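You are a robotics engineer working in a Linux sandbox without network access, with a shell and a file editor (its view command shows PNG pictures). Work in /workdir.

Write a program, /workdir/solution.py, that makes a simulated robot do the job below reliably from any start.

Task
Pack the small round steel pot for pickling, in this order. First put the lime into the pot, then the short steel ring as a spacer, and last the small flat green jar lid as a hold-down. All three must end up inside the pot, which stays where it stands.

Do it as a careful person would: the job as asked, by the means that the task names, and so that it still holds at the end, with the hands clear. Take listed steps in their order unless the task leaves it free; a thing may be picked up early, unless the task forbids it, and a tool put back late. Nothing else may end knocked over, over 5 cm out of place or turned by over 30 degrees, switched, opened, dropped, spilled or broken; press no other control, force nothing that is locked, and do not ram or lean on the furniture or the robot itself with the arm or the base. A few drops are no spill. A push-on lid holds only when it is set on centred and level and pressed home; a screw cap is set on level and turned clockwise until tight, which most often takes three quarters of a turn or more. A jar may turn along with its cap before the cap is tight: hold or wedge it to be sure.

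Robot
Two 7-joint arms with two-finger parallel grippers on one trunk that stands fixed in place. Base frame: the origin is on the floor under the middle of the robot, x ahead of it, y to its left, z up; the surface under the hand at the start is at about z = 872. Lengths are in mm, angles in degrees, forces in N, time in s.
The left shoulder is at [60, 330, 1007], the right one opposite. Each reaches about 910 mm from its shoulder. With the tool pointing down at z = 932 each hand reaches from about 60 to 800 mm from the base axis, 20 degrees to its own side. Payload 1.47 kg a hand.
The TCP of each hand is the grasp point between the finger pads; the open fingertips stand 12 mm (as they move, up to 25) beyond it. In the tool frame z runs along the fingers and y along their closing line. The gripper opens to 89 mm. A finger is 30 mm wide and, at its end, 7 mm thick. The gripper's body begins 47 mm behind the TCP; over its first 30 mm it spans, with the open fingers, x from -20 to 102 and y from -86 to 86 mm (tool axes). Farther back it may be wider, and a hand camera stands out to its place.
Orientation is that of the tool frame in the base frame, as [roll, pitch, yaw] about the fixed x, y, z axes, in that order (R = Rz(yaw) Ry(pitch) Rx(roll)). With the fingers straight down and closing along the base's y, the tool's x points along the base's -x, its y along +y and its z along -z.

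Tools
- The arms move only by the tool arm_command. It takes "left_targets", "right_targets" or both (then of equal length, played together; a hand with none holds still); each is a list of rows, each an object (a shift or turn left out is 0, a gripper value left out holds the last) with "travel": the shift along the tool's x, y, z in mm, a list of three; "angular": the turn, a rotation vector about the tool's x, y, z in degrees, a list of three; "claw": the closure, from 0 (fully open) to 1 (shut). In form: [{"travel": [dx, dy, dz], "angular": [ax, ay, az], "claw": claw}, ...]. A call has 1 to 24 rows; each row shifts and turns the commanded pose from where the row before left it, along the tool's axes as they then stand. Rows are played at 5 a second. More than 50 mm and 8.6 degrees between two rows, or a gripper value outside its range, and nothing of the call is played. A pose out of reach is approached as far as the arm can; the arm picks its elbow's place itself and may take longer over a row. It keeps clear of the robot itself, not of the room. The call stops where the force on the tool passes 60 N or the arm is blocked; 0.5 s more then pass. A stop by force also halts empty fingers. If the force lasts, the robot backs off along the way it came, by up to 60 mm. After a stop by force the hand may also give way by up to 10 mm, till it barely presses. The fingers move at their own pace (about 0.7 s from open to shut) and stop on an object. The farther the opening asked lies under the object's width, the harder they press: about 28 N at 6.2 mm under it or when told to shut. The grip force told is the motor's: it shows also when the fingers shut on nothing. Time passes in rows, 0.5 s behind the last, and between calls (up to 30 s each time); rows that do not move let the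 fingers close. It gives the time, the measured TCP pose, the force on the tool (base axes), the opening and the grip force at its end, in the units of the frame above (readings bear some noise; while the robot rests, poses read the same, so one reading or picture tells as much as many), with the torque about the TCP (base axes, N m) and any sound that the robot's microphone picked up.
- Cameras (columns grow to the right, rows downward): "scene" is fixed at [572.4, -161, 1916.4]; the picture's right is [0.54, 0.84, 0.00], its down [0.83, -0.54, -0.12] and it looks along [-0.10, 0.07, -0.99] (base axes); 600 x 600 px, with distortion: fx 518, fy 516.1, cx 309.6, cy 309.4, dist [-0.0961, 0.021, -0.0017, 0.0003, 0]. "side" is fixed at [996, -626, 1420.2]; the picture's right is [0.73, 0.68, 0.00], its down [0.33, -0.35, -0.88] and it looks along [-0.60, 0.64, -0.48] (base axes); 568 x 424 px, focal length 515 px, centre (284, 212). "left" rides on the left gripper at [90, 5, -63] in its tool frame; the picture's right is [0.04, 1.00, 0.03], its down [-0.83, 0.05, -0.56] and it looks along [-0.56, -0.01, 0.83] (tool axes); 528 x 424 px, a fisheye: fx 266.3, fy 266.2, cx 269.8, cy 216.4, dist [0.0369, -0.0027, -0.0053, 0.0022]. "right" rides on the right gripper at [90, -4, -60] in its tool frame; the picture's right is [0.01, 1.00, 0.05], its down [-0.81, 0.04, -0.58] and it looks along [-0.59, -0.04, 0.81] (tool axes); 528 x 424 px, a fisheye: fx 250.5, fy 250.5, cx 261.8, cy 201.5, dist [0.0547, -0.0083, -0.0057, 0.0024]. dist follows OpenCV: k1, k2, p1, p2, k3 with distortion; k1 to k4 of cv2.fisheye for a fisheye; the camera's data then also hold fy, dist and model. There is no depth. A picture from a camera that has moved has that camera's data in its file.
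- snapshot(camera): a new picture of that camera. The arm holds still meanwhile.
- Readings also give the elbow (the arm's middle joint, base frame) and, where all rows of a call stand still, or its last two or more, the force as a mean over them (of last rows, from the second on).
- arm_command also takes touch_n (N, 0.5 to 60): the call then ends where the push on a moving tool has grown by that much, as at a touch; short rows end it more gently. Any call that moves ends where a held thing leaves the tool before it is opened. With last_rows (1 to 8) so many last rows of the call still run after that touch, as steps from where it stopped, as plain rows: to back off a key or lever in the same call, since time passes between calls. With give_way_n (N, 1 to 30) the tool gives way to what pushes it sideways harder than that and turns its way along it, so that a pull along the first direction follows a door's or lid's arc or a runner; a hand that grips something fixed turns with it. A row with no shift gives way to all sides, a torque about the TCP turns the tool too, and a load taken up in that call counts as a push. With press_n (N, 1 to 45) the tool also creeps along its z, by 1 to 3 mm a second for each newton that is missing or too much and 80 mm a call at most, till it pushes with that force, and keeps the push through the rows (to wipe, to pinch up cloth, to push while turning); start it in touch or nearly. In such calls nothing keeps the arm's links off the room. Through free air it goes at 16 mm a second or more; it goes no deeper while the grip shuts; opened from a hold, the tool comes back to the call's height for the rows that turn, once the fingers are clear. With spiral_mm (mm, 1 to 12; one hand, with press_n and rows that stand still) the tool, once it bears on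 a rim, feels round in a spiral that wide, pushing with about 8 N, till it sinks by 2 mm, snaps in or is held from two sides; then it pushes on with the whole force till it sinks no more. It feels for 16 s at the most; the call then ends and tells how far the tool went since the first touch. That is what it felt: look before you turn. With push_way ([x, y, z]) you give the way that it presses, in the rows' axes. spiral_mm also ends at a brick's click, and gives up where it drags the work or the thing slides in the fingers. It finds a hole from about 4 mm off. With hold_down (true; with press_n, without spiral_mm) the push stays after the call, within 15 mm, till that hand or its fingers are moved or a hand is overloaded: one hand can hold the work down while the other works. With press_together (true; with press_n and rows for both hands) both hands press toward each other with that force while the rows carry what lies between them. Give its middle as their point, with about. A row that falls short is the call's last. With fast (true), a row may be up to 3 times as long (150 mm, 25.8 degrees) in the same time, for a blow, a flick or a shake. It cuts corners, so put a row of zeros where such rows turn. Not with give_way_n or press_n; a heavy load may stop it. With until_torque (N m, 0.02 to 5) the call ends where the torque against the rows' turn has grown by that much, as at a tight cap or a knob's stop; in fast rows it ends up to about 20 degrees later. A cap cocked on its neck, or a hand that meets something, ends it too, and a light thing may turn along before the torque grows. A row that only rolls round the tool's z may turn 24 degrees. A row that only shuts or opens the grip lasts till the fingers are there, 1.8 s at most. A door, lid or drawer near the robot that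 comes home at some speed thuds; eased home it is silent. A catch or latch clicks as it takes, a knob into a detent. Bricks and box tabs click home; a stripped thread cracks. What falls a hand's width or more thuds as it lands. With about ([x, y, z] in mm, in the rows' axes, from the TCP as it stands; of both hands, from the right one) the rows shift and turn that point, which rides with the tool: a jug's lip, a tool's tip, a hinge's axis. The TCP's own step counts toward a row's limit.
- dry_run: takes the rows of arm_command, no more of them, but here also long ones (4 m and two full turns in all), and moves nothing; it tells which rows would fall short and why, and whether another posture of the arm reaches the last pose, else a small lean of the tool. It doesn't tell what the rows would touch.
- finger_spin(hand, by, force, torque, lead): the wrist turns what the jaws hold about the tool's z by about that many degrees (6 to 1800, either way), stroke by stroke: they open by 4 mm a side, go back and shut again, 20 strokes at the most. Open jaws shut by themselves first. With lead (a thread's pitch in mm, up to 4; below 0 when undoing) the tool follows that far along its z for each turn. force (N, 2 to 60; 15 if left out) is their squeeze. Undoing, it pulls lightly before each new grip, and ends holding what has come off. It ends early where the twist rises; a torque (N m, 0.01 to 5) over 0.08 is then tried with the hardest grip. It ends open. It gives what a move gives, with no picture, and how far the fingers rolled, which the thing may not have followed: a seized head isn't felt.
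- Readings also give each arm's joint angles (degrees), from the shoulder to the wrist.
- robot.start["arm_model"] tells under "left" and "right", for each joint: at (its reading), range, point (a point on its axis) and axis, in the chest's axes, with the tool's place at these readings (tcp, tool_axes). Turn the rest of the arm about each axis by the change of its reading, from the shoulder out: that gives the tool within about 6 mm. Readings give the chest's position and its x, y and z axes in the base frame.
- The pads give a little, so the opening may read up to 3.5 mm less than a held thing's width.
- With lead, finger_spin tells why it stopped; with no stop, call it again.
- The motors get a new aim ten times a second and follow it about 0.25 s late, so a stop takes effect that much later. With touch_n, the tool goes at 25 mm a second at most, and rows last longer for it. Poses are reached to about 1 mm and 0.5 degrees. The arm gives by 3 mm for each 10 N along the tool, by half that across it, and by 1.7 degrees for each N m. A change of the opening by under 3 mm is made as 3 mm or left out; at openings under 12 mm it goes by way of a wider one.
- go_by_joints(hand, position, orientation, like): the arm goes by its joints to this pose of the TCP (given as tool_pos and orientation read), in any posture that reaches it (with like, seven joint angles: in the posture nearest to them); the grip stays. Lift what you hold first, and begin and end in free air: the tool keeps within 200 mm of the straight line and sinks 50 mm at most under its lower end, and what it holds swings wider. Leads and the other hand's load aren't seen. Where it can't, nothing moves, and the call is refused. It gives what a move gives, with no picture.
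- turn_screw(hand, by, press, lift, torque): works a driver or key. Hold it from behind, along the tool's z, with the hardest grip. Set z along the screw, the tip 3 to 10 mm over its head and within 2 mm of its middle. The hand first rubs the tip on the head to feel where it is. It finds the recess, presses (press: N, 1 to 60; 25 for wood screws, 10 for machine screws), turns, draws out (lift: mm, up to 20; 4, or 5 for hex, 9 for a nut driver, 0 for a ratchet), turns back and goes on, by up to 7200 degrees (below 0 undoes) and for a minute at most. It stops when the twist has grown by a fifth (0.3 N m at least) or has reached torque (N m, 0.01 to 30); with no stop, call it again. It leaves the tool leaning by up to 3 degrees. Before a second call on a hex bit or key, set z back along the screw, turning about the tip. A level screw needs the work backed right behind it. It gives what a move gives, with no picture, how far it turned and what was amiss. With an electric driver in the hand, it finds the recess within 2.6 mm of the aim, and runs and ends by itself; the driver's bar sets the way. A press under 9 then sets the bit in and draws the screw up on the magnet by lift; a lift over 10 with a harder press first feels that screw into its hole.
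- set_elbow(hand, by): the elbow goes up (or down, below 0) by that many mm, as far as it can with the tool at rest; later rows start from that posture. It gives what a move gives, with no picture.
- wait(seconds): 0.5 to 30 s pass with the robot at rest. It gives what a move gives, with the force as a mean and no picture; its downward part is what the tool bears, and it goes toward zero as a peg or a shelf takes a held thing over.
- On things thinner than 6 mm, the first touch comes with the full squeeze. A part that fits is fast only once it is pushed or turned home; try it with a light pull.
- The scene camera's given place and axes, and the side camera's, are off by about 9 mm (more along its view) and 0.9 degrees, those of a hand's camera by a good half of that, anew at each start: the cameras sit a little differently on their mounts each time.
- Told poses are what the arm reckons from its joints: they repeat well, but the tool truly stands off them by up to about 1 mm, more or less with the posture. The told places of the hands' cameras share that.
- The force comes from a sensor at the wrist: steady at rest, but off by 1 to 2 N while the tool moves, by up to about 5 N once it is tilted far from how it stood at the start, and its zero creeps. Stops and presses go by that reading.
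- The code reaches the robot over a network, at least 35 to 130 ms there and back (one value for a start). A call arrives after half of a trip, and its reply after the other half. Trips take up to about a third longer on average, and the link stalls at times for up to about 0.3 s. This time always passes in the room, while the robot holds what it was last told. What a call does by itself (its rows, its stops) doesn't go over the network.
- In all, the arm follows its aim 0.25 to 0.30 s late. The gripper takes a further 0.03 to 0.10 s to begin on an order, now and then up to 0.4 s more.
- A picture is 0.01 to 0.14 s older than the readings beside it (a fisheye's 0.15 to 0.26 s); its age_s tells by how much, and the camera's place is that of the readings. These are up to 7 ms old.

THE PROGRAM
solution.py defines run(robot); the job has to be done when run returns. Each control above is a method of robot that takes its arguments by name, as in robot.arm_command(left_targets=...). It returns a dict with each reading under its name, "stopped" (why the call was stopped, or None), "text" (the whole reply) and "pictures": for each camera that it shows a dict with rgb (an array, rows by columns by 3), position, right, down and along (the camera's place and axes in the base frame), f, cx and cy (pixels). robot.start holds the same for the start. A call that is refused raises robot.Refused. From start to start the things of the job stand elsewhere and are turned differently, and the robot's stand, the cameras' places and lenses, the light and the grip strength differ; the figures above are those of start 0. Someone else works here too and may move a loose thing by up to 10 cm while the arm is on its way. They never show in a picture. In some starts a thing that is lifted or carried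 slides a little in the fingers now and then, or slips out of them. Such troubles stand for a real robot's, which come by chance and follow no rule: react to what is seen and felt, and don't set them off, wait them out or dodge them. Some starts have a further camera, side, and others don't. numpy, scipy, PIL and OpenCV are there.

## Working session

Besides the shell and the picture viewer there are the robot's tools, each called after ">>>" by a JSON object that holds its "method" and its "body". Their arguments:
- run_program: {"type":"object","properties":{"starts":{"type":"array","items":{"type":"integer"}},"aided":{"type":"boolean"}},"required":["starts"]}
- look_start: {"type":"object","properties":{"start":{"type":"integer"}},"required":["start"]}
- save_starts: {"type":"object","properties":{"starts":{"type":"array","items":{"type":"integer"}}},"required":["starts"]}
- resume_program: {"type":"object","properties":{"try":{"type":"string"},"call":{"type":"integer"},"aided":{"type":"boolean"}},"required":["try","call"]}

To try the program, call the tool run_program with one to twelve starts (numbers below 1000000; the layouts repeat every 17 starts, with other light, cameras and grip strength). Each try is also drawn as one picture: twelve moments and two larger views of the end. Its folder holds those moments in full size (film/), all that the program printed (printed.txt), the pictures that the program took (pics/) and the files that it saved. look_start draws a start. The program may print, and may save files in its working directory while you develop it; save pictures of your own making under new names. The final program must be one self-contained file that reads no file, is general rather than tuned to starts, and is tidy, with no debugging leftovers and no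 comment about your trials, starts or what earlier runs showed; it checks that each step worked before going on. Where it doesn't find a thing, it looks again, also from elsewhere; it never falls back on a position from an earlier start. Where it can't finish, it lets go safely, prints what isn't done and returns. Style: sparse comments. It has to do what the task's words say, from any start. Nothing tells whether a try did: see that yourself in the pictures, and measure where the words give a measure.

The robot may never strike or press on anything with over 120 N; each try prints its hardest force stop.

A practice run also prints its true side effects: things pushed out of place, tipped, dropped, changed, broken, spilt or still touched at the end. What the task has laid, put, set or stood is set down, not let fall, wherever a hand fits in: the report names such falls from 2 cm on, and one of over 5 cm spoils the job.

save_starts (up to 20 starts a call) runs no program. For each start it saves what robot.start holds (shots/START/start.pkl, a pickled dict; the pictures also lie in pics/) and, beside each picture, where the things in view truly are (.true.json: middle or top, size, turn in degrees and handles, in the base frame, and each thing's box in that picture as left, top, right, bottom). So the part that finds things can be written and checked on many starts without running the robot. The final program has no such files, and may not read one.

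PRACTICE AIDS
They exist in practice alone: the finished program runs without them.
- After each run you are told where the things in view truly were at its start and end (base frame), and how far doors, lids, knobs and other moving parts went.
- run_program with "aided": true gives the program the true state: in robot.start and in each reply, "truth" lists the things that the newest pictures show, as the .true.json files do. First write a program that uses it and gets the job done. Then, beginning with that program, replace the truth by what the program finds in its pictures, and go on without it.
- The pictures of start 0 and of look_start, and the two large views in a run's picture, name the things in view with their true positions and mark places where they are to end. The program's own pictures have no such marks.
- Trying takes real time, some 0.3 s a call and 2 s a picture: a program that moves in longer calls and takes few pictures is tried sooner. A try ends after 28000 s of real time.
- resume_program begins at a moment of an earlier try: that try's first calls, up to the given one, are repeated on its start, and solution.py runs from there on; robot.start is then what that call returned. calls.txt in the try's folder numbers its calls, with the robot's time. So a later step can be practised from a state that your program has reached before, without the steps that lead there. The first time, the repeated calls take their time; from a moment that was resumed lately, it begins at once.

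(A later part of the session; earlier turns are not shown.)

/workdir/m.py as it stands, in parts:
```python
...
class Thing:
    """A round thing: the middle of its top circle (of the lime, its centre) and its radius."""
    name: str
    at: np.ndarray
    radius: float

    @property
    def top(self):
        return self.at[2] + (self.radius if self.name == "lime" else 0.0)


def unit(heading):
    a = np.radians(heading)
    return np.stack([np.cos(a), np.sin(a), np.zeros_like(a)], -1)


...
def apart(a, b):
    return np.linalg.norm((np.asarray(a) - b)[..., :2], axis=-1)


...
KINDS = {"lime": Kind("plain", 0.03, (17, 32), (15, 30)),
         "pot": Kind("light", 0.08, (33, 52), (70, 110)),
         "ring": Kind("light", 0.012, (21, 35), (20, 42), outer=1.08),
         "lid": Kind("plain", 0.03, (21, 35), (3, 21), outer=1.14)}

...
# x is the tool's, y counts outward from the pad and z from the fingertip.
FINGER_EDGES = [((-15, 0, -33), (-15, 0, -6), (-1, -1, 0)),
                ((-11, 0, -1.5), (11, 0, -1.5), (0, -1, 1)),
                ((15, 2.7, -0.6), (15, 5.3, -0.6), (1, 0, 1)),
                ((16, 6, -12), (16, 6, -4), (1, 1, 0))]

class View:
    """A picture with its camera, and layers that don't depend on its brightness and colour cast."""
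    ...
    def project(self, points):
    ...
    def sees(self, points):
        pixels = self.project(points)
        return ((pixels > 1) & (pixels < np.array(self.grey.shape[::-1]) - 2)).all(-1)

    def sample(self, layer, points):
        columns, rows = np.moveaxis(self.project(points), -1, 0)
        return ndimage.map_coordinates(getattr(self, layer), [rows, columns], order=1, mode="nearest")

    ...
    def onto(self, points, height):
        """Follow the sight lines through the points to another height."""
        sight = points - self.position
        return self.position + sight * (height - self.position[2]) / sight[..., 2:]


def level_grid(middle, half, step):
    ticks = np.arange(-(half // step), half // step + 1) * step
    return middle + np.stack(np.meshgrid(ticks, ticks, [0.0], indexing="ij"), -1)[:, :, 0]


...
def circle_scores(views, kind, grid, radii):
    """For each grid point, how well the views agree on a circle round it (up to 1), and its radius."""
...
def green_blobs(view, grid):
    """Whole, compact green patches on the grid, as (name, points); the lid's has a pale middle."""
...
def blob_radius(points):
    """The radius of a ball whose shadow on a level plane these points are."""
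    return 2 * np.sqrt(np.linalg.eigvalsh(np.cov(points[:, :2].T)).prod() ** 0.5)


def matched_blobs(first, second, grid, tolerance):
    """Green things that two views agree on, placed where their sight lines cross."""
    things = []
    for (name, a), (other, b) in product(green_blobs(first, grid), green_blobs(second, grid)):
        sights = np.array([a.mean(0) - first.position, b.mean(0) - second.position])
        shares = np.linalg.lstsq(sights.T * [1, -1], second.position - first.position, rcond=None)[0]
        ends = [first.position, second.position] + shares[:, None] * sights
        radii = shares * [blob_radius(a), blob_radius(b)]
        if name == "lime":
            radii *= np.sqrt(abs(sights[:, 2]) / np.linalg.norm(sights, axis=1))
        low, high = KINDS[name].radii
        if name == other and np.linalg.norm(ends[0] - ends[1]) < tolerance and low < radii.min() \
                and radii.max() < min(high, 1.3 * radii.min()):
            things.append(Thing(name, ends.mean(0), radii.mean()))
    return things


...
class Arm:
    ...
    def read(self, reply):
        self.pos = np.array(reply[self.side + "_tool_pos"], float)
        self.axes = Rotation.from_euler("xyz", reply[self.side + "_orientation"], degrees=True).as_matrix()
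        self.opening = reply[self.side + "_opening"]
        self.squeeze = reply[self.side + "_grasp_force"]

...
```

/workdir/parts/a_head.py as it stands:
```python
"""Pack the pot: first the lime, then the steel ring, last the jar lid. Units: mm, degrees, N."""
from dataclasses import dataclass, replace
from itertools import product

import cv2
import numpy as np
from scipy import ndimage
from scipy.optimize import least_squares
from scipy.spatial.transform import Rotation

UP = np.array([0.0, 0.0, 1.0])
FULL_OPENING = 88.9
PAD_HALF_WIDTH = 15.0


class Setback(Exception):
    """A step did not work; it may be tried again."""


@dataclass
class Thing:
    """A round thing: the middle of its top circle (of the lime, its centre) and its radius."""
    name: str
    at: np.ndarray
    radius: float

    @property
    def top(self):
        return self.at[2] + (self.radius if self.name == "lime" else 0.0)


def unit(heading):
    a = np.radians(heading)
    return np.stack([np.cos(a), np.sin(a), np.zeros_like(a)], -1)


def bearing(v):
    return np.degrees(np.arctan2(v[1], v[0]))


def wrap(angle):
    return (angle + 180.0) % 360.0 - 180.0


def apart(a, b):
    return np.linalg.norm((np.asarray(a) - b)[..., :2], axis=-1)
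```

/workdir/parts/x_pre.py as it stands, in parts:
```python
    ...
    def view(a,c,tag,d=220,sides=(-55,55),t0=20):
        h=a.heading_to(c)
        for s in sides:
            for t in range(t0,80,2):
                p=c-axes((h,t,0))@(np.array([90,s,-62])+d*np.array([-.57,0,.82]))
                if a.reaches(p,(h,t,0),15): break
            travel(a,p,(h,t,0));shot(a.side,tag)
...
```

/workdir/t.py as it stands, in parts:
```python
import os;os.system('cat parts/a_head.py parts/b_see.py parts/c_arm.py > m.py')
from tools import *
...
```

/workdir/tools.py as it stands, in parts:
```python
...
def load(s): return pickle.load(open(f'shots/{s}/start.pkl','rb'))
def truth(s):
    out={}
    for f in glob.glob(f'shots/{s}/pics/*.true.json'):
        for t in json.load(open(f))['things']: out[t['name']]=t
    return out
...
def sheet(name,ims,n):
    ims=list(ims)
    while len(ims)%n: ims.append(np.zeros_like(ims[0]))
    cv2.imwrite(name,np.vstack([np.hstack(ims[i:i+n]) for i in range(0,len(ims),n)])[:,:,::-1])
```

>>> {"method": "save_starts", "body": {"starts": [20,21,22,23,24,25,26,27,28,29,30,31,32,33,34,35,36,37,38,39]}}

```text
shots/20: start.pkl, pics/000_scene.true.json, pics/000_right.true.json, pics/000_left.true.json, pics/000_side.true.json
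shots/21: start.pkl, pics/000_scene.true.json, pics/000_right.true.json, pics/000_left.true.json, pics/000_side.true.json
shots/22: start.pkl, pics/000_scene.true.json, pics/000_right.true.json, pics/000_left.true.json, pics/000_side.true.json
shots/23: start.pkl, pics/000_scene.true.json, pics/000_right.true.json, pics/000_left.true.json, pics/000_side.true.json
shots/24: start.pkl, pics/000_scene.true.json, pics/000_right.true.json, pics/000_left.true.json, pics/000_side.true.json
shots/25: start.pkl, pics/000_scene.true.json, pics/000_right.true.json, pics/000_left.true.json, pics/000_side.true.json
shots/26: start.pkl, pics/000_scene.true.json, pics/000_right.true.json, pics/000_left.true.json, pics/000_side.true.json
shots/27: start.pkl, pics/000_scene.true.json, pics/000_right.true.json, pics/000_left.true.json, pics/000_side.true.json
shots/28: start.pkl, pics/000_scene.true.json, pics/000_right.true.json, pics/000_left.true.json, pics/000_side.true.json
shots/29: start.pkl, pics/000_scene.true.json, pics/000_right.true.json, pics/000_left.true.json, pics/000_side.true.json
shots/30: start.pkl, pics/000_scene.true.json, pics/000_right.true.json, pics/000_left.true.json, pics/000_side.true.json
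shots/31: start.pkl, pics/000_scene.true.json, pics/000_right.true.json, pics/000_left.true.json, pics/000_side.true.json
shots/32: start.pkl, pics/000_scene.true.json, pics/000_right.true.json, pics/000_left.true.json, pics/000_side.true.json
shots/33: start.pkl, pics/000_scene.true.json, pics/000_right.true.json, pics/000_left.true.json, pics/000_side.true.json
shots/34: start.pkl, pics/000_scene.true.json, pics/000_right.true.json, pics/000_left.true.json, pics/000_side.true.json
shots/35: start.pkl, pics/000_scene.true.json, pics/000_right.true.json, pics/000_left.true.json, pics/000_side.true.json
shots/36: start.pkl, pics/000_scene.true.json, pics/000_right.true.json, pics/000_left.true.json, pics/000_side.true.json
shots/37: start.pkl, pics/000_scene.true.json, pics/000_right.true.json, pics/000_left.true.json, pics/000_side.true.json
shots/38: start.pkl, pics/000_scene.true.json, pics/000_right.true.json, pics/000_left.true.json, pics/000_side.true.json
shots/39: start.pkl, pics/000_scene.true.json, pics/000_right.true.json, pics/000_left.true.json, pics/000_side.true.json
```

>>> {"method": "save_starts", "body": {"starts": [40,41,42,43,44,45,46,47,48,49,50,51,52,53,54,55,56,57,58,59]}}

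```text
shots/40: start.pkl, pics/000_scene.true.json, pics/000_right.true.json, pics/000_left.true.json, pics/000_side.true.json
shots/41: start.pkl, pics/000_scene.true.json, pics/000_right.true.json, pics/000_left.true.json, pics/000_side.true.json
shots/42: start.pkl, pics/000_scene.true.json, pics/000_right.true.json, pics/000_left.true.json, pics/000_side.true.json
shots/43: start.pkl, pics/000_scene.true.json, pics/000_right.true.json, pics/000_left.true.json, pics/000_side.true.json
shots/44: start.pkl, pics/000_scene.true.json, pics/000_right.true.json, pics/000_left.true.json, pics/000_side.true.json
shots/45: start.pkl, pics/000_scene.true.json, pics/000_right.true.json, pics/000_left.true.json, pics/000_side.true.json
shots/46: start.pkl, pics/000_scene.true.json, pics/000_right.true.json, pics/000_left.true.json, pics/000_side.true.json
shots/47: start.pkl, pics/000_scene.true.json, pics/000_right.true.json, pics/000_left.true.json, pics/000_side.true.json
shots/48: start.pkl, pics/000_scene.true.json, pics/000_right.true.json, pics/000_left.true.json, pics/000_side.true.json
shots/49: start.pkl, pics/000_scene.true.json, pics/000_right.true.json, pics/000_left.true.json, pics/000_side.true.json
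shots/50: start.pkl, pics/000_scene.true.json, pics/000_right.true.json, pics/000_left.true.json, pics/000_side.true.json
shots/51: start.pkl, pics/000_scene.true.json, pics/000_right.true.json, pics/000_left.true.json, pics/000_side.true.json
shots/52: start.pkl, pics/000_scene.true.json, pics/000_right.true.json, pics/000_left.true.json, pics/000_side.true.json
shots/53: start.pkl, pics/000_scene.true.json, pics/000_right.true.json, pics/000_left.true.json, pics/000_side.true.json
shots/54: start.pkl, pics/000_scene.true.json, pics/000_right.true.json, pics/000_left.true.json, pics/000_side.true.json
shots/55: start.pkl, pics/000_scene.true.json, pics/000_right.true.json, pics/000_left.true.json, pics/000_side.true.json
shots/56: start.pkl, pics/000_scene.true.json, pics/000_right.true.json, pics/000_left.true.json, pics/000_side.true.json
shots/57: start.pkl, pics/000_scene.true.json, pics/000_right.true.json, pics/000_left.true.json, pics/000_side.true.json
shots/58: start.pkl, pics/000_scene.true.json, pics/000_right.true.json, pics/000_left.true.json, pics/000_side.true.json
shots/59: start.pkl, pics/000_scene.true.json, pics/000_right.true.json, pics/000_left.true.json, pics/000_side.true.json
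```

```bash
cd /workdir; python3 - <<'E'
s=open('parts/b_see.py').read()
s=s.replace("outer=1.08","outer=1.045").replace("outer=1.14","outer=1.18")
s=s.replace("""[((-15, 0, -33), (-15, 0, -6), (-1, -1, 0)),
                ((-11, 0, -1.5), (11, 0, -1.5), (0, -1, 1)),
                ((15, 2.7, -0.6), (15, 5.3, -0.6), (1, 0, 1)),
                ((16, 6, -12), (16, 6, -4), (1, 1, 0))]""","""[((-15, 0, -34), (-15, 0, -7), (-1, -1, 0)),
                ((-11, 0, -2.8), (11, 0, -2.8), (0, -1, 1)),
                ((15, 2.7, -1.9), (15, 5.3, -1.9), (1, 0, 1)),
                ((16, 6, -13), (16, 6, -5), (1, 1, 0))]""")
s+='''def candidates(view, name, middle, half, counter):
    """Places where one view may show the thing, the likeliest first."""
    kind = KINDS[name]
    grid = level_grid(np.array([*middle[:2], counter + np.mean(kind.heights)]), half, 2.0)
    if name == "lime":
        limes = [Thing(name, points.mean(0), blob_radius(points))
                 for found, points in green_blobs(view, grid) if found == name]
        return sorted((t for t in limes if 14 < t.radius < 42), key=lambda t: apart(t.at, middle))
    score, radius = circle_scores([view], kind, grid, np.arange(*kind.radii, 2.0))
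    around = unit(np.arange(0, 360, 10.0))
    ranked = []
    for i in zip(*np.nonzero((score == ndimage.maximum_filter(score, 21)) & (score > 0.4))):
        inside = grid[i] + 0.8 * radius[i] * around
        outside = view.sample("light", grid[i] + 1.7 * radius[i] * around)
        unlike_counter = abs(np.median(outside) - np.percentile(view.light, 65))
        uneven = np.subtract(*np.percentile(outside, [80, 30]))
        coloured = abs(np.median(view.sample("green", inside))) if name == "ring" else 0.0
        rank = score[i] - 0.3 * unlike_counter - 0.5 * uneven - 2 * coloured - apart(grid[i], middle) / 3000
        ranked.append((rank, Thing(name, grid[i], radius[i] * kind.outer)))
    ranked.sort(key=lambda entry: -entry[0])
    global RK; RK=[round(float(r),2) for r,_ in ranked]
    return [thing for rank, thing in ranked if rank > 0.1]


'''
open('parts/b_see.py','w').write(s)
E
cat > t2.py <<'E'
import os;os.system('cat parts/a_head.py parts/b_see.py parts/c_arm.py > m.py')
from tools import *
from m import *
import m,sys
N={'lime':'lime','pot':'steel grease pot','ring':'biscuit ring','lid':'jar lid'}
Z=[];M={n:[] for n in N}
for s in range(60):
    d=load(s);T=truth(s);z0=T[N['pot']]['foot_top_z'][0]
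    V={c:View(p) for c,p in d['pictures'].items()}
    g=level_grid(np.array([650,0,min(d['left_tool_pos'][2],d['right_tool_pos'][2])-320]),650,2.)
    zs=[t.at[2]-np.mean(KINDS[t.name].heights)-z0 for c in ('left','right') for t in matched_blobs(V['scene'],V[c],g,45)]
    Z.append((len(zs),round(float(np.median(zs))) if zs else None))
    odd=[(n,T[N[n]]['tilt']) for n in N if T[N[n]]['tilt']>20]
    if odd or 'side' not in V: print(s,odd,list(V))
    for n in N:
        cs=candidates(V['scene'],n,np.array([650,0,0.]),650,z0+(np.median(zs) if zs else 0))
        e=[round(float(apart(t.at,T[N[n]]['centre']))) for t in cs]
        if not e or e[0]>32: print(s,n,e,m.RK[:4])
        if n!='lime': M[n].append((m.RK+[0,0])[:2])
print(Z)
for n in M:
    if M[n]: print(n,np.percentile(M[n],[0,10,50,90,100],axis=0).T.round(2).tolist())
E
time python3 t2.py
```

```text
2 pot [397, 11, 290] [0.53, 0.48, 0.31, -0.03]
2 lid [142, 17] [0.73, 0.68]
3 lid [188, 30] [0.86, 0.77, -0.12]
4 lid [272, 2] [0.67, 0.59]
5 lid [401, 28] [0.64, 0.58, 0.1]
6 pot [367, 21, 109, 583, 311, 638] [0.64, 0.43, 0.42, 0.41]
6 ring [698, 14, 114, 385, 766, 229, 667, 366, 468, 354, 611, 504, 511, 862, 127, 446, 644, 127, 587, 655, 842, 530, 850, 447] [0.72, 0.66, 0.52, 0.44]
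7 pot [425, 8, 336, 211, 470, 538] [0.65, 0.58, 0.33, 0.3]
8 lid [218, 5] [0.65, 0.46]
10 ring [738, 12, 159, 360, 607, 243, 335, 71, 518, 310, 271, 349, 547, 650, 158, 458, 492, 647, 429] [0.75, 0.66, 0.56, 0.53]
10 lid [462, 13] [0.59, 0.54]
13 lime [33] [0.76, 0.71]
13 lid [36, 450] [0.61, 0.56]
14 pot [231, 12, 118, 142] [0.45, 0.3, 0.26, 0.25]
14 lid [302, 12] [0.58, 0.52]
15 pot [237, 487, 5, 368, 479] [0.62, 0.52, 0.5, 0.18]
15 lid [440, 7] [0.58, 0.33, 0.07]
18 pot [269, 22, 545, 673] [0.62, 0.6, 0.33, 0.16]
18 ring [668, 13, 561, 574, 280, 591, 255, 330, 438, 576, 377, 350, 400, 501, 334, 657, 466, 533, 588, 413, 144, 326, 466, 551, 551, 120, 378, 557, 529, 395, 480, 480] [0.77, 0.73, 0.49, 0.47]
19 lid [120, 21] [0.68, 0.63]
20 pot [236, 30, 195, 299] [0.74, 0.42, 0.33, 0.19]
20 lid [34, 232] [0.76, 0.73]
21 pot [183, 14, 188] [0.71, 0.36, 0.25, -0.49]
24 pot [445, 10, 305, 199, 477] [0.64, 0.6, 0.42, 0.3]
25 lime [33] [0.73, 0.7]
25 pot [33, 469, 542, 732, 451] [0.46, 0.45, 0.18, 0.16]
26 pot [130, 14, 206, 559, 552] [0.39, 0.32, 0.27, 0.2]
26 lid [487, 16, 348] [0.61, 0.49, 0.16]
27 lid [465, 13, 309, 190] [0.66, 0.46, 0.29, 0.2]
28 lid [284, 21] [0.69, 0.65, -0.15]
29 lid [285, 24] [0.82, 0.81]
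30 pot [300, 17, 824, 622] [0.66, 0.45, 0.36, 0.15]
30 lid [473, 21] [0.59, 0.53]
31 lid [300, 2] [0.61, 0.57]
32 pot [221, 2, 490] [0.59, 0.51, 0.2, 0.01]
35 lid [378, 21, 611] [0.69, 0.67, 0.14]
36 lid [133, 6] [0.69, 0.6]
37 lid [207, 9] [0.77, 0.59]
40 pot [369, 11, 581, 489, 421] [0.66, 0.62, 0.19, 0.17]
40 lid [331, 8] [0.7, 0.67]
41 lid [376, 18] [0.71, 0.68]
42 lid [198, 21] [0.71, 0.7]
43 pot [181, 490, 579, 12, 145, 360] [0.49, 0.47, 0.44, 0.39]
43 lid [481, 14] [0.57, 0.46]
45 lid [314, 28] [0.77, 0.73, -0.18]
46 lid [274, 1] [0.74, 0.66, 0.06]
47 pot [288, 20, 505, 641, 581] [0.5, 0.48, 0.29, 0.18]
47 lid [472, 21] [0.61, 0.58]
48 lid [299, 21] [0.62, 0.59]
49 pot [199, 443, 5, 652] [0.43, 0.43, 0.39, 0.11]
49 lid [444, 6] [0.52, 0.49]
51 pot [160, 13, 363, 533] [0.67, 0.35, 0.22, 0.16]
52 lid [385, 17] [0.65, 0.64]
53 lime [35] [0.65, 0.64]
53 pot [441, 673, 39, 310, 440, 276, 159] [0.71, 0.61, 0.58, 0.58]
53 ring [845, 43, 593, 654, 901, 551, 98, 139, 400, 164, 79, 178, 389, 550, 825] [0.69, 0.67, 0.5, 0.43]
53 lid [38, 143] [0.75, 0.69]
54 lid [214, 13] [0.74, 0.74]
55 pot [209, 32, 179, 443] [0.62, 0.43, 0.36, 0.23]
55 lid [34, 277] [0.79, 0.67, 0.04, 0.04]
57 ring [744, 378, 679, 12, 653, 467, 286, 322, 358, 499, 434, 269, 377, 853, 627, 431, 454, 325, 449, 609, 599, 393, 420, 492, 467, 501, 671, 87, 644] [0.81, 0.63, 0.58, 0.54]
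58 lid [367, 12] [0.73, 0.73]
59 pot [432, 11, 364, 444] [0.5, 0.45, 0.32, 0.12]
59 lid [218, 7] [0.81, 0.77]
[(2, 15), (2, -14), (1, 12), (4, -23), (2, 3), (3, -23), (2, -33), (2, 8), (1, 0), (1, 6), (2, -1), (2, -11), (3, -12), (3, -35), (0, None), (2, -2), (2, -13), (4, 5), (2, 13), (0, None), (3, 24), (3, -5), (2, 16), (2, 17), (2, 12), (2, -12), (1, 16), (2, 16), (0, None), (4, 19), (3, 19), (0, None), (4, -1), (2, 22), (3, -3), (2, 20), (0, None), (3, 5), (3, 4), (4, -12), (2, -4), (1, -9), (3, -3), (2, 4), (3, -3), (3, 19), (3, 4), (3, 17), (0, None), (4, -2), (2, -2), (4, 9), (2, 26), (0, None), (4, -12), (4, 18), (3, 14), (2, -10), (1, -7), (3, 5)]
pot [[0.36, 0.46, 0.64, 0.74, 0.8], [0.0, 0.32, 0.48, 0.64, 0.69]]
ring [[0.52, 0.69, 0.77, 0.84, 0.89], [0.33, 0.41, 0.56, 0.72, 0.77]]
lid [[0.52, 0.61, 0.7, 0.77, 0.86], [0.33, 0.52, 0.65, 0.73, 0.81]]
real	1m17.494s
user	1m16.439s
sys	0m1.116s
```

```bash
cd /workdir; python3 - <<'E'
s=open('parts/b_see.py').read()
s=s[:s.index('def candidates(')]
s=s.replace("""            things.append(Thing(name, ends.mean(0), radii.mean()))""","""            outline = np.vstack([(a - a.mean(0)) * shares[0], (b - b.mean(0)) * shares[1]])
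            things.append(Thing(name, ends.mean(0), radii.mean(), outline))""")
s+='''def disc(thing, inner, outer):
    """Points on the thing's level between two multiples of its radius."""
    radii = np.sqrt(np.linspace(inner ** 2, outer ** 2, 8)) * thing.radius
    return (thing.at + radii[:, None, None] * unit(np.arange(0, 360, 8.0))).reshape(-1, 3)


def looks_right(view, thing):
    """Whether the colours within a circle suit the thing that it is taken for."""
    inside = view.sample("light", disc(thing, 0.1, 0.9)) - np.median(view.sample("light", disc(thing, 1.7, 2.2)))
    dark, middling, bright = np.percentile(inside, [10, 50, 90])
    band = np.median(view.sample("green", disc(thing, 0.55, 0.75)))
    if thing.name == "pot":
        return dark < -0.8 and bright - dark > 0.7
    if thing.name == "ring":
        return -1.2 < middling < -0.04 and bright - dark < 0.9 and abs(band) < 0.1
    return band > 0.1 and np.median(view.sample("green", disc(thing, 0.1, 0.35))) < 0.6 * band


def candidates(view, name, middle, half, counter):
    """Places on the counter where one view may show the thing, the likeliest first."""
    kind = KINDS[name]
    grid = level_grid(np.array([*middle[:2], counter + np.mean(kind.heights)]), half, 2.0)
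    if name == "lime":
        limes = [Thing(name, points.mean(0), blob_radius(points))
                 for found, points in green_blobs(view, grid) if found == name]
        return sorted((t for t in limes if 14 < t.radius < 42), key=lambda t: apart(t.at, middle))
    score, radius = circle_scores([view], kind, grid, np.arange(*kind.radii, 2.0))
    ranked = []
    for i in zip(*np.nonzero((score == ndimage.maximum_filter(score, 21)) & (score > 0.35))):
        thing = Thing(name, grid[i], radius[i] * kind.outer)
        around = view.sample("light", disc(thing, 1.7, 2.2))
        unlike_counter = abs(np.median(around) - np.percentile(view.light, 65))
        uneven = np.subtract(*np.percentile(around, [80, 35]))
        rank = score[i] - 0.3 * unlike_counter - 0.5 * uneven - (apart(thing.at, middle) / 900) ** 2
        if rank > 0.1 and looks_right(view, thing):
            ranked.append((rank, thing))
    global RK; RK=sorted([round(float(r),2) for r,_ in ranked])[::-1]
    return [thing for _, thing in sorted(ranked, key=lambda entry: -entry[0])]


class BareCounter:
    """How far each place is from the counter's edges, the sink and things that are not part of the job."""

    def __init__(self, view, middle, counter, things):
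        self.grid = level_grid(np.array([*middle[:2], counter]), 600, 2.0)
        slope = sum(ndimage.gaussian_gradient_magnitude(view.sample(layer, self.grid), 1.2) / 2
                    for layer in ("light", "green"))
        busy = (slope > 0.04) | ~view.sees(self.grid)
        for thing in things:
            for place in (thing.at, view.onto(thing.at, counter)):
                busy &= apart(self.grid, place) > 1.4 * thing.radius + 14
        labels, _ = ndimage.label(busy, np.ones((3, 3)))
        busy &= np.bincount(labels.ravel())[labels] > 20
        self.distance = 2 * ndimage.distance_transform_edt(~busy)

    def room(self, points):
        cells = (np.atleast_2d(points) - self.grid[0, 0])[:, :2] / 2
        return ndimage.map_coordinates(self.distance, cells.T, order=1).min()


'''
open('parts/b_see.py','w').write(s)
s=open('parts/a_head.py').read()
s=s.replace("    radius: float\n","    radius: float\n    outline: np.ndarray = None\n")
open('parts/a_head.py','w').write(s)
E
cat > t2.py <<'E'
import os;os.system('cat parts/a_head.py parts/b_see.py parts/c_arm.py > m.py')
from tools import *
from m import *
import m,sys
N={'lime':'lime','pot':'steel grease pot','ring':'biscuit ring','lid':'jar lid'}
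M={n:[] for n in N};ims=[]
for s in range(60):
    d=load(s);T=truth(s);z0=T[N['pot']]['foot_top_z'][0]
    v=View(d['pictures']['scene']);F={}
    for n in N:
        cs=candidates(v,n,np.array([600,0,0.]),550,z0)
        e=[round(float(apart(t.at,T[N[n]]['centre']))) for t in cs]
        if not e or e[0]>45: print(s,n,e,m.RK[:4])
        else: F[n]=cs[0]
        if n!='lime': M[n].append((m.RK+[0,0])[:2])
        elif len(cs)>1: print(s,'limes',e)
    if 20<=s<44:
        b=BareCounter(v,np.array([600,0,0.]),z0,F.values());u=v.project(b.grid).astype('f4');im=cv2.remap(d['pictures']['scene']['rgb'],u[...,0],u[...,1],1)
        im[b.distance<3]=(255,0,0);ims.append(cv2.resize(im[120:540,30:570],(270,210),interpolation=cv2.INTER_AREA))
sheet('v/a.png',ims,6)
for n in M:
    if M[n]: print(n,np.percentile(M[n],[0,10,50,90,100],axis=0).T.round(2).tolist())
E
time python3 t2.py
```

```text
30 pot [302, 13, 304, 321] [0.65, 0.59, 0.14, 0.1]
32 pot [221, 2, 186] [0.62, 0.59, 0.32]
55 limes [27, 574]
57 ring [739, 13, 376, 650, 675, 496, 283, 382, 260, 431, 623, 606, 451, 695, 749, 321, 85, 489, 464, 794] [0.73, 0.61, 0.61, 0.61]
pot [[0.27, 0.46, 0.64, 0.77, 0.82], [0.0, 0.0, 0.32, 0.57, 0.71]]
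ring [[0.57, 0.75, 0.84, 0.9, 0.92], [0.36, 0.42, 0.54, 0.67, 0.73]]
lid [[0.35, 0.49, 0.68, 0.8, 0.86], [0.0, 0.0, 0.0, 0.0, 0.0]]
real	0m58.239s
user	0m57.711s
sys	0m0.578s
```

View /workdir/v/a.png

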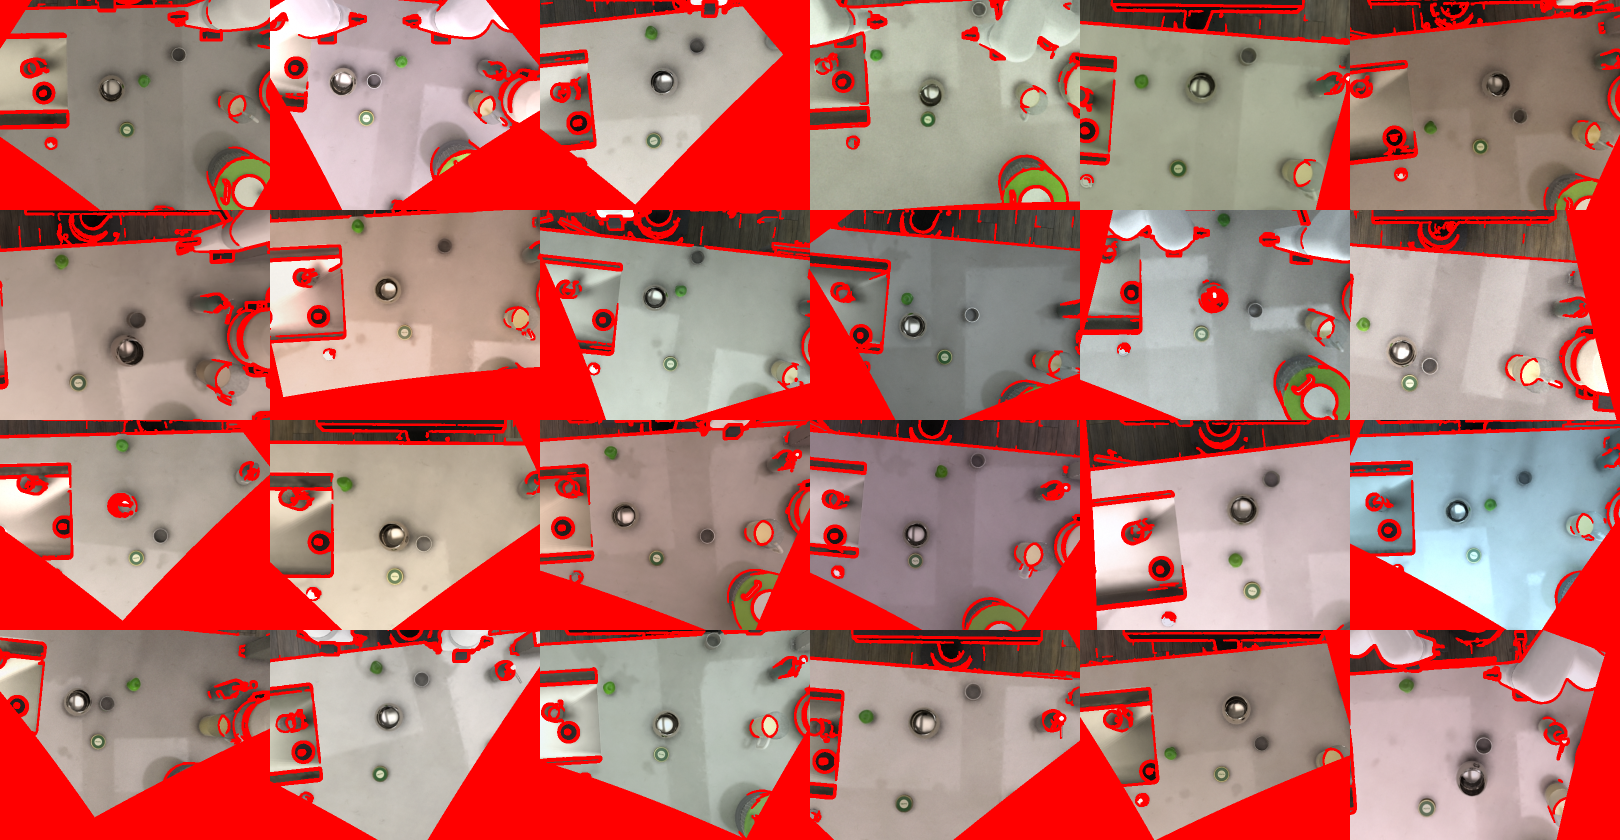

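```bash
cd /workdir && ls && ls parts runs && cat parts/a_head.py parts/b_see.py
```

```text
base.py
feas.py
feas2.py
m.py
parts
pics
runs
shots
show.py
solution.py
start0
t.py
t2.py
tools.py
v
parts:
a_head.py
b_see.py
c_arm.py
x_aided.py
x_pre.py

runs:
002_start0
003_start0
004_start0
004_start9
005_start0
006_start10
006_start7
007_start7
008_start0
008_start10
008_start7
009_start0
009_start10
010_start0
011_start1
011_start11
011_start14
011_start16
011_start2
011_start24
011_start3
011_start4
011_start5
011_start7
"""Pack the pot: first the lime, then the steel ring, last the jar lid. Units: mm, degrees, N."""
from dataclasses import dataclass, replace
from itertools import product

import cv2
import numpy as np
from scipy import ndimage
from scipy.optimize import least_squares
from scipy.spatial.transform import Rotation

UP = np.array([0.0, 0.0, 1.0])
FULL_OPENING = 88.9
PAD_HALF_WIDTH = 15.0


class Setback(Exception):
    """A step did not work; it may be tried again."""


@dataclass
class Thing:
    """A round thing: the middle of its top circle (of the lime, its centre) and its radius."""
    name: str
    at: np.ndarray
    radius: float
    outline: np.ndarray = None

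    @property
    def top(self):
        return self.at[2] + (self.radius if self.name == "lime" else 0.0)


def unit(heading):
    a = np.radians(heading)
    return np.stack([np.cos(a), np.sin(a), np.zeros_like(a)], -1)


def bearing(v):
    return np.degrees(np.arctan2(v[1], v[0]))


def wrap(angle):
    return (angle + 180.0) % 360.0 - 180.0


def apart(a, b):
    return np.linalg.norm((np.asarray(a) - b)[..., :2], axis=-1)


# ---------------------------------------------------------------- seeing

@dataclass
class Kind:
    """How a thing shows: across its top circle `layer` rises outward, by about `rise` a mm or more."""
    layer: str
    rise: float
    radii: tuple
    heights: tuple
    outer: float = 1.0  # the thing's radius over that of the circle that is seen


KINDS = {"lime": Kind("plain", 0.03, (17, 32), (15, 30)),
         "pot": Kind("light", 0.08, (33, 52), (70, 110)),
         "ring": Kind("light", 0.012, (21, 35), (20, 42), outer=1.045),
         "lid": Kind("plain", 0.03, (21, 35), (3, 21), outer=1.18)}

# Straight stretches of a finger's outline as its hand's camera sees it: from, to, outward.
# x is the tool's, y counts outward from the pad and z from the fingertip.
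FINGER_EDGES = [((-15, 0, -34), (-15, 0, -7), (-1, -1, 0)),
                ((-11, 0, -2.8), (11, 0, -2.8), (0, -1, 1)),
                ((15, 2.7, -1.9), (15, 5.3, -1.9), (1, 0, 1)),
                ((16, 6, -13), (16, 6, -5), (1, 1, 0))]


class View:
    """A picture with its camera, and layers that don't depend on its brightness and colour cast."""

    def __init__(self, picture):
        self.position = np.array(picture["position"], float)
        self.axes = np.array([picture["right"], picture["down"], picture["along"]], float)
        self.focal = np.array([picture["f"], picture.get("fy", picture["f"])])
        self.centre = np.array([picture["cx"], picture["cy"]])
        self.fisheye = picture.get("model") == "fisheye"
        self.dist = picture.get("dist", np.zeros(5))
        rgb = np.asarray(picture["rgb"], np.float32)
        self.grey = rgb.mean(2)
        self.light = np.log(self.grey + 8)
        red, green, blue = np.moveaxis(np.log(cv2.GaussianBlur(rgb, (0, 0), 0.7) + 8), 2, 0)
        bright = self.grey >= np.median(self.grey)
        self.green = green - red - np.median((green - red)[bright])
        self.yellow = red - blue - np.median((red - blue)[bright])
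        self.plain = -self.green

    def project(self, points):
        x, y, z = np.moveaxis((points - self.position) @ self.axes.T, -1, 0)
        k = self.dist
        if self.fisheye:
            off = np.hypot(x, y) + 1e-9
            t = np.arctan2(off, z)
            scale = t * (1 + k[0] * t ** 2 + k[1] * t ** 4 + k[2] * t ** 6 + k[3] * t ** 8) / off
            x, y, ahead = x * scale, y * scale, t < 1.05
        else:
            x, y = x / np.maximum(z, 1), y / np.maximum(z, 1)
            rr = x * x + y * y
            scale = 1 + k[0] * rr + k[1] * rr ** 2 + k[4] * rr ** 3
            x, y, ahead = (x * scale + 2 * k[2] * x * y + k[3] * (rr + 2 * x * x),
                           y * scale + 2 * k[3] * x * y + k[2] * (rr + 2 * y * y), rr < 1.2)
        return np.where(ahead[..., None], np.stack([x, y], -1) * self.focal + self.centre, -9.0)

    def sees(self, points):
        pixels = self.project(points)
        return ((pixels > 1) & (pixels < np.array(self.grey.shape[::-1]) - 2)).all(-1)

    def sample(self, layer, points):
        columns, rows = np.moveaxis(self.project(points), -1, 0)
        return ndimage.map_coordinates(getattr(self, layer), [rows, columns], order=1, mode="nearest")

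    def edges(self, layer, points, normals, span):
        """Where the layer rises most steeply along each normal, and how steeply."""
        steps = np.arange(-span, span + 0.01, 0.1)
        profiles = self.sample(layer, points[:, None] + steps[:, None] * normals[:, None])
        rise = ndimage.gaussian_filter1d(profiles, 3.5, order=1, mode="nearest") * 10
        return points + steps[rise.argmax(1), None] * normals, rise.max(1) * self.sees(points)

    def onto(self, points, height):
        """Follow the sight lines through the points to another height."""
        sight = points - self.position
        return self.position + sight * (height - self.position[2]) / sight[..., 2:]


def level_grid(middle, half, step):
    ticks = np.arange(-(half // step), half // step + 1) * step
    return middle + np.stack(np.meshgrid(ticks, ticks, [0.0], indexing="ij"), -1)[:, :, 0]


def camera_shift(shots):
    """How far a hand's camera is off its told place (tool axes), from the outline of the fingers."""
    samples = []
    for view, pos, turn, opening in shots:
        points, normals, ways = [], [], []
        for (a, b, outward), side in product(FINGER_EDGES, ([1, 1, 1], [1, -1, 1])):
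            points += list((np.linspace(a, b, 10) + [0, opening / 2, tip_reach(opening)]) * side)
            normals += [np.multiply(outward, side) / np.sqrt(2)] * 10
            ways += [np.subtract(b, a) * side] * 10
        samples.append((view, turn, pos + points @ turn.T, normals @ turn.T, ways @ turn.T))

    shifts = np.array(list(product(np.arange(-13.0, 13.1), repeat=3)))
    score = 0.0
    for view, turn, points, normals, _ in samples:
        at = points - (shifts @ turn.T)[:, None]
        rise = view.sample("light", at + 0.8 * normals) - view.sample("light", at - 0.8 * normals)
        score = score + np.tanh(3 * rise).mean(1) / len(samples)
    if score.max() < 0.35:
        return None
    shift = shifts[score.argmax()]

    rows, wanted = [], []
    for view, turn, points, normals, ways in samples:
        seen, rise = view.edges("grey", points - turn @ shift, normals, 1.8)
        across = np.cross(seen - view.position, ways)
        across /= np.linalg.norm(across, axis=1, keepdims=True)
        clear = rise > 0.4 * np.median(rise)
        rows += list((across @ turn)[clear])
        wanted += list(((points - seen) * across).sum(1)[clear])
    return least_squares(lambda s: np.array(rows) @ s - wanted, shift, loss="cauchy", f_scale=0.25).x


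def circle_scores(views, kind, grid, radii):
    """For each grid point, how well the views agree on a circle round it (up to 1), and its radius."""
    step = grid[1, 0, 0] - grid[0, 0, 0]
    slopes = np.zeros((2, *grid.shape[:2]), np.float32)
    for view in views:
        slope = np.array(np.gradient(ndimage.gaussian_filter(view.sample(kind.layer, grid), 0.8), step))
        slope *= ndimage.binary_erosion(view.sees(grid), iterations=3)
        slopes += slope / np.sqrt((slope ** 2).sum(0) + kind.rise ** 2) / len(views)
    scores = []
    for radius in radii:
        offsets = level_grid(np.zeros(3), radius + 2 * step, step)
        length = np.linalg.norm(offsets, axis=2) + 1e-9
        weight = np.clip(1 - abs(length - radius) / step, 0, None)
        kernel = offsets * (weight / weight.sum() / length)[..., None]
        scores.append(sum(cv2.filter2D(slopes[i], -1, kernel[..., i].astype(np.float32),
                                       borderType=cv2.BORDER_CONSTANT) for i in (0, 1)))
    return np.max(scores, 0), np.asarray(radii)[np.argmax(scores, 0)]


def best_circle(views, name, near, within, heights, radii):
    """The best level circle near a place, as (score, thing)."""
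    kind, best = KINDS[name], (-1.0, None)
    for height in heights:
        grid = level_grid(np.array([*near[:2], height]), within + max(radii) + 6, 1.0)
        score, radius = circle_scores(views, kind, grid, radii)
        score[apart(grid, near) > within] = -1
        i = np.unravel_index(score.argmax(), score.shape)
        if score[i] > best[0]:
            best = score[i], Thing(name, grid[i], radius[i] * kind.outer)
    return best


def refine_circle(views, thing):
    """Fit the top circle to its edges; a single view leaves its height and radius as they are."""
    kind = KINDS[thing.name]
    normals = unit(np.arange(0, 360, 4.0))
    circle = np.array([*thing.at, thing.radius / kind.outer])
    free = 4 if len(views) > 1 else 2

    def misses(values):
        x, y, z, radius = *values, *circle[free:]
        return np.concatenate([apart(view.onto(points, z), [x, y, z]) - radius for view, points in seen])

    for span in (3.0, 1.6):
        seen = []
        for view in views:
            points, rise = view.edges(kind.layer, circle[:3] + circle[3] * normals, normals, span)
            seen.append((view, points[rise >= 0.3 * np.percentile(rise, 75)]))
        circle[:free] = least_squares(misses, circle[:free], loss="cauchy", f_scale=0.3).x
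    return Thing(thing.name, circle[:3], circle[3] * kind.outer)


def green_blobs(view, grid):
    """Whole, compact green patches on the grid, as (name, points); the lid's has a pale middle."""
    step = grid[1, 0, 0] - grid[0, 0, 0]
    seen = view.sees(grid)
    green = ndimage.binary_opening((view.sample("green", grid) > 0.14) & seen)
    filled = ndimage.binary_fill_holes(green)
    border = ~ndimage.binary_erosion(seen, iterations=2)
    labels, _ = ndimage.label(filled)
    blobs = []
    for label, box in enumerate(ndimage.find_objects(labels), 1):
        patch = labels[box] == label
        points = grid[box][patch]
        if len(points) * step ** 2 < 300 or border[box][patch].any():
            continue
        narrow, wide = 2 * np.sqrt(np.linalg.eigvalsh(np.cov(points[:, :2].T)))
        if len(points) * step ** 2 < 0.9 * np.pi * narrow * wide or wide > 1.9 * narrow:
            continue
        if green[box][patch].mean() < 0.87:
            blobs.append(("lid", points))
        elif np.median(view.sample("green", points) + view.sample("yellow", points)) > 0.5:
            blobs.append(("lime", points))
    return blobs


def blob_radius(points):
    """The radius of a ball whose shadow on a level plane these points are."""
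    return 2 * np.sqrt(np.linalg.eigvalsh(np.cov(points[:, :2].T)).prod() ** 0.5)


def matched_blobs(first, second, grid, tolerance):
    """Green things that two views agree on, placed where their sight lines cross."""
    things = []
    for (name, a), (other, b) in product(green_blobs(first, grid), green_blobs(second, grid)):
        sights = np.array([a.mean(0) - first.position, b.mean(0) - second.position])
        shares = np.linalg.lstsq(sights.T * [1, -1], second.position - first.position, rcond=None)[0]
        ends = [first.position, second.position] + shares[:, None] * sights
        radii = shares * [blob_radius(a), blob_radius(b)]
        if name == "lime":
            radii *= np.sqrt(abs(sights[:, 2]) / np.linalg.norm(sights, axis=1))
        low, high = KINDS[name].radii
        if name == other and np.linalg.norm(ends[0] - ends[1]) < tolerance and low < radii.min() \
                and radii.max() < min(high, 1.3 * radii.min()):
            outline = np.vstack([(a - a.mean(0)) * shares[0], (b - b.mean(0)) * shares[1]])
            things.append(Thing(name, ends.mean(0), radii.mean(), outline))
    return things


def disc(thing, inner, outer):
    """Points on the thing's level between two multiples of its radius."""
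    radii = np.sqrt(np.linspace(inner ** 2, outer ** 2, 8)) * thing.radius
    return (thing.at + radii[:, None, None] * unit(np.arange(0, 360, 8.0))).reshape(-1, 3)


def looks_right(view, thing):
    """Whether the colours within a circle suit the thing that it is taken for."""
    inside = view.sample("light", disc(thing, 0.1, 0.9)) - np.median(view.sample("light", disc(thing, 1.7, 2.2)))
    dark, middling, bright = np.percentile(inside, [10, 50, 90])
    band = np.median(view.sample("green", disc(thing, 0.55, 0.75)))
    if thing.name == "pot":
        return dark < -0.8 and bright - dark > 0.7
    if thing.name == "ring":
        return -1.2 < middling < -0.04 and bright - dark < 0.9 and abs(band) < 0.1
    return band > 0.1 and np.median(view.sample("green", disc(thing, 0.1, 0.35))) < 0.6 * band


def candidates(view, name, middle, half, counter):
    """Places on the counter where one view may show the thing, the likeliest first."""
    kind = KINDS[name]
    grid = level_grid(np.array([*middle[:2], counter + np.mean(kind.heights)]), half, 2.0)
    if name == "lime":
        limes = [Thing(name, points.mean(0), blob_radius(points))
                 for found, points in green_blobs(view, grid) if found == name]
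        return sorted((t for t in limes if 14 < t.radius < 42), key=lambda t: apart(t.at, middle))
    score, radius = circle_scores([view], kind, grid, np.arange(*kind.radii, 2.0))
    ranked = []
    for i in zip(*np.nonzero((score == ndimage.maximum_filter(score, 21)) & (score > 0.35))):
        thing = Thing(name, grid[i], radius[i] * kind.outer)
        around = view.sample("light", disc(thing, 1.7, 2.2))
        unlike_counter = abs(np.median(around) - np.percentile(view.light, 65))
        uneven = np.subtract(*np.percentile(around, [80, 35]))
        rank = score[i] - 0.3 * unlike_counter - 0.5 * uneven - (apart(thing.at, middle) / 900) ** 2
        if rank > 0.1 and looks_right(view, thing):
            ranked.append((rank, thing))
    global RK; RK=sorted([round(float(r),2) for r,_ in ranked])[::-1]
    return [thing for _, thing in sorted(ranked, key=lambda entry: -entry[0])]


class BareCounter:
    """How far each place is from the counter's edges, the sink and things that are not part of the job."""

    def __init__(self, view, middle, counter, things):
        self.grid = level_grid(np.array([*middle[:2], counter]), 600, 2.0)
        slope = sum(ndimage.gaussian_gradient_magnitude(view.sample(layer, self.grid), 1.2) / 2
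                    for layer in ("light", "green"))
        busy = (slope > 0.04) | ~view.sees(self.grid)
        for thing in things:
            for place in (thing.at, view.onto(thing.at, counter)):
                busy &= apart(self.grid, place) > 1.4 * thing.radius + 14
        labels, _ = ndimage.label(busy, np.ones((3, 3)))
        busy &= np.bincount(labels.ravel())[labels] > 20
        self.distance = 2 * ndimage.distance_transform_edt(~busy)

    def room(self, points):
        cells = (np.atleast_2d(points) - self.grid[0, 0])[:, :2] / 2
        return ndimage.map_coordinates(self.distance, cells.T, order=1).min()
```

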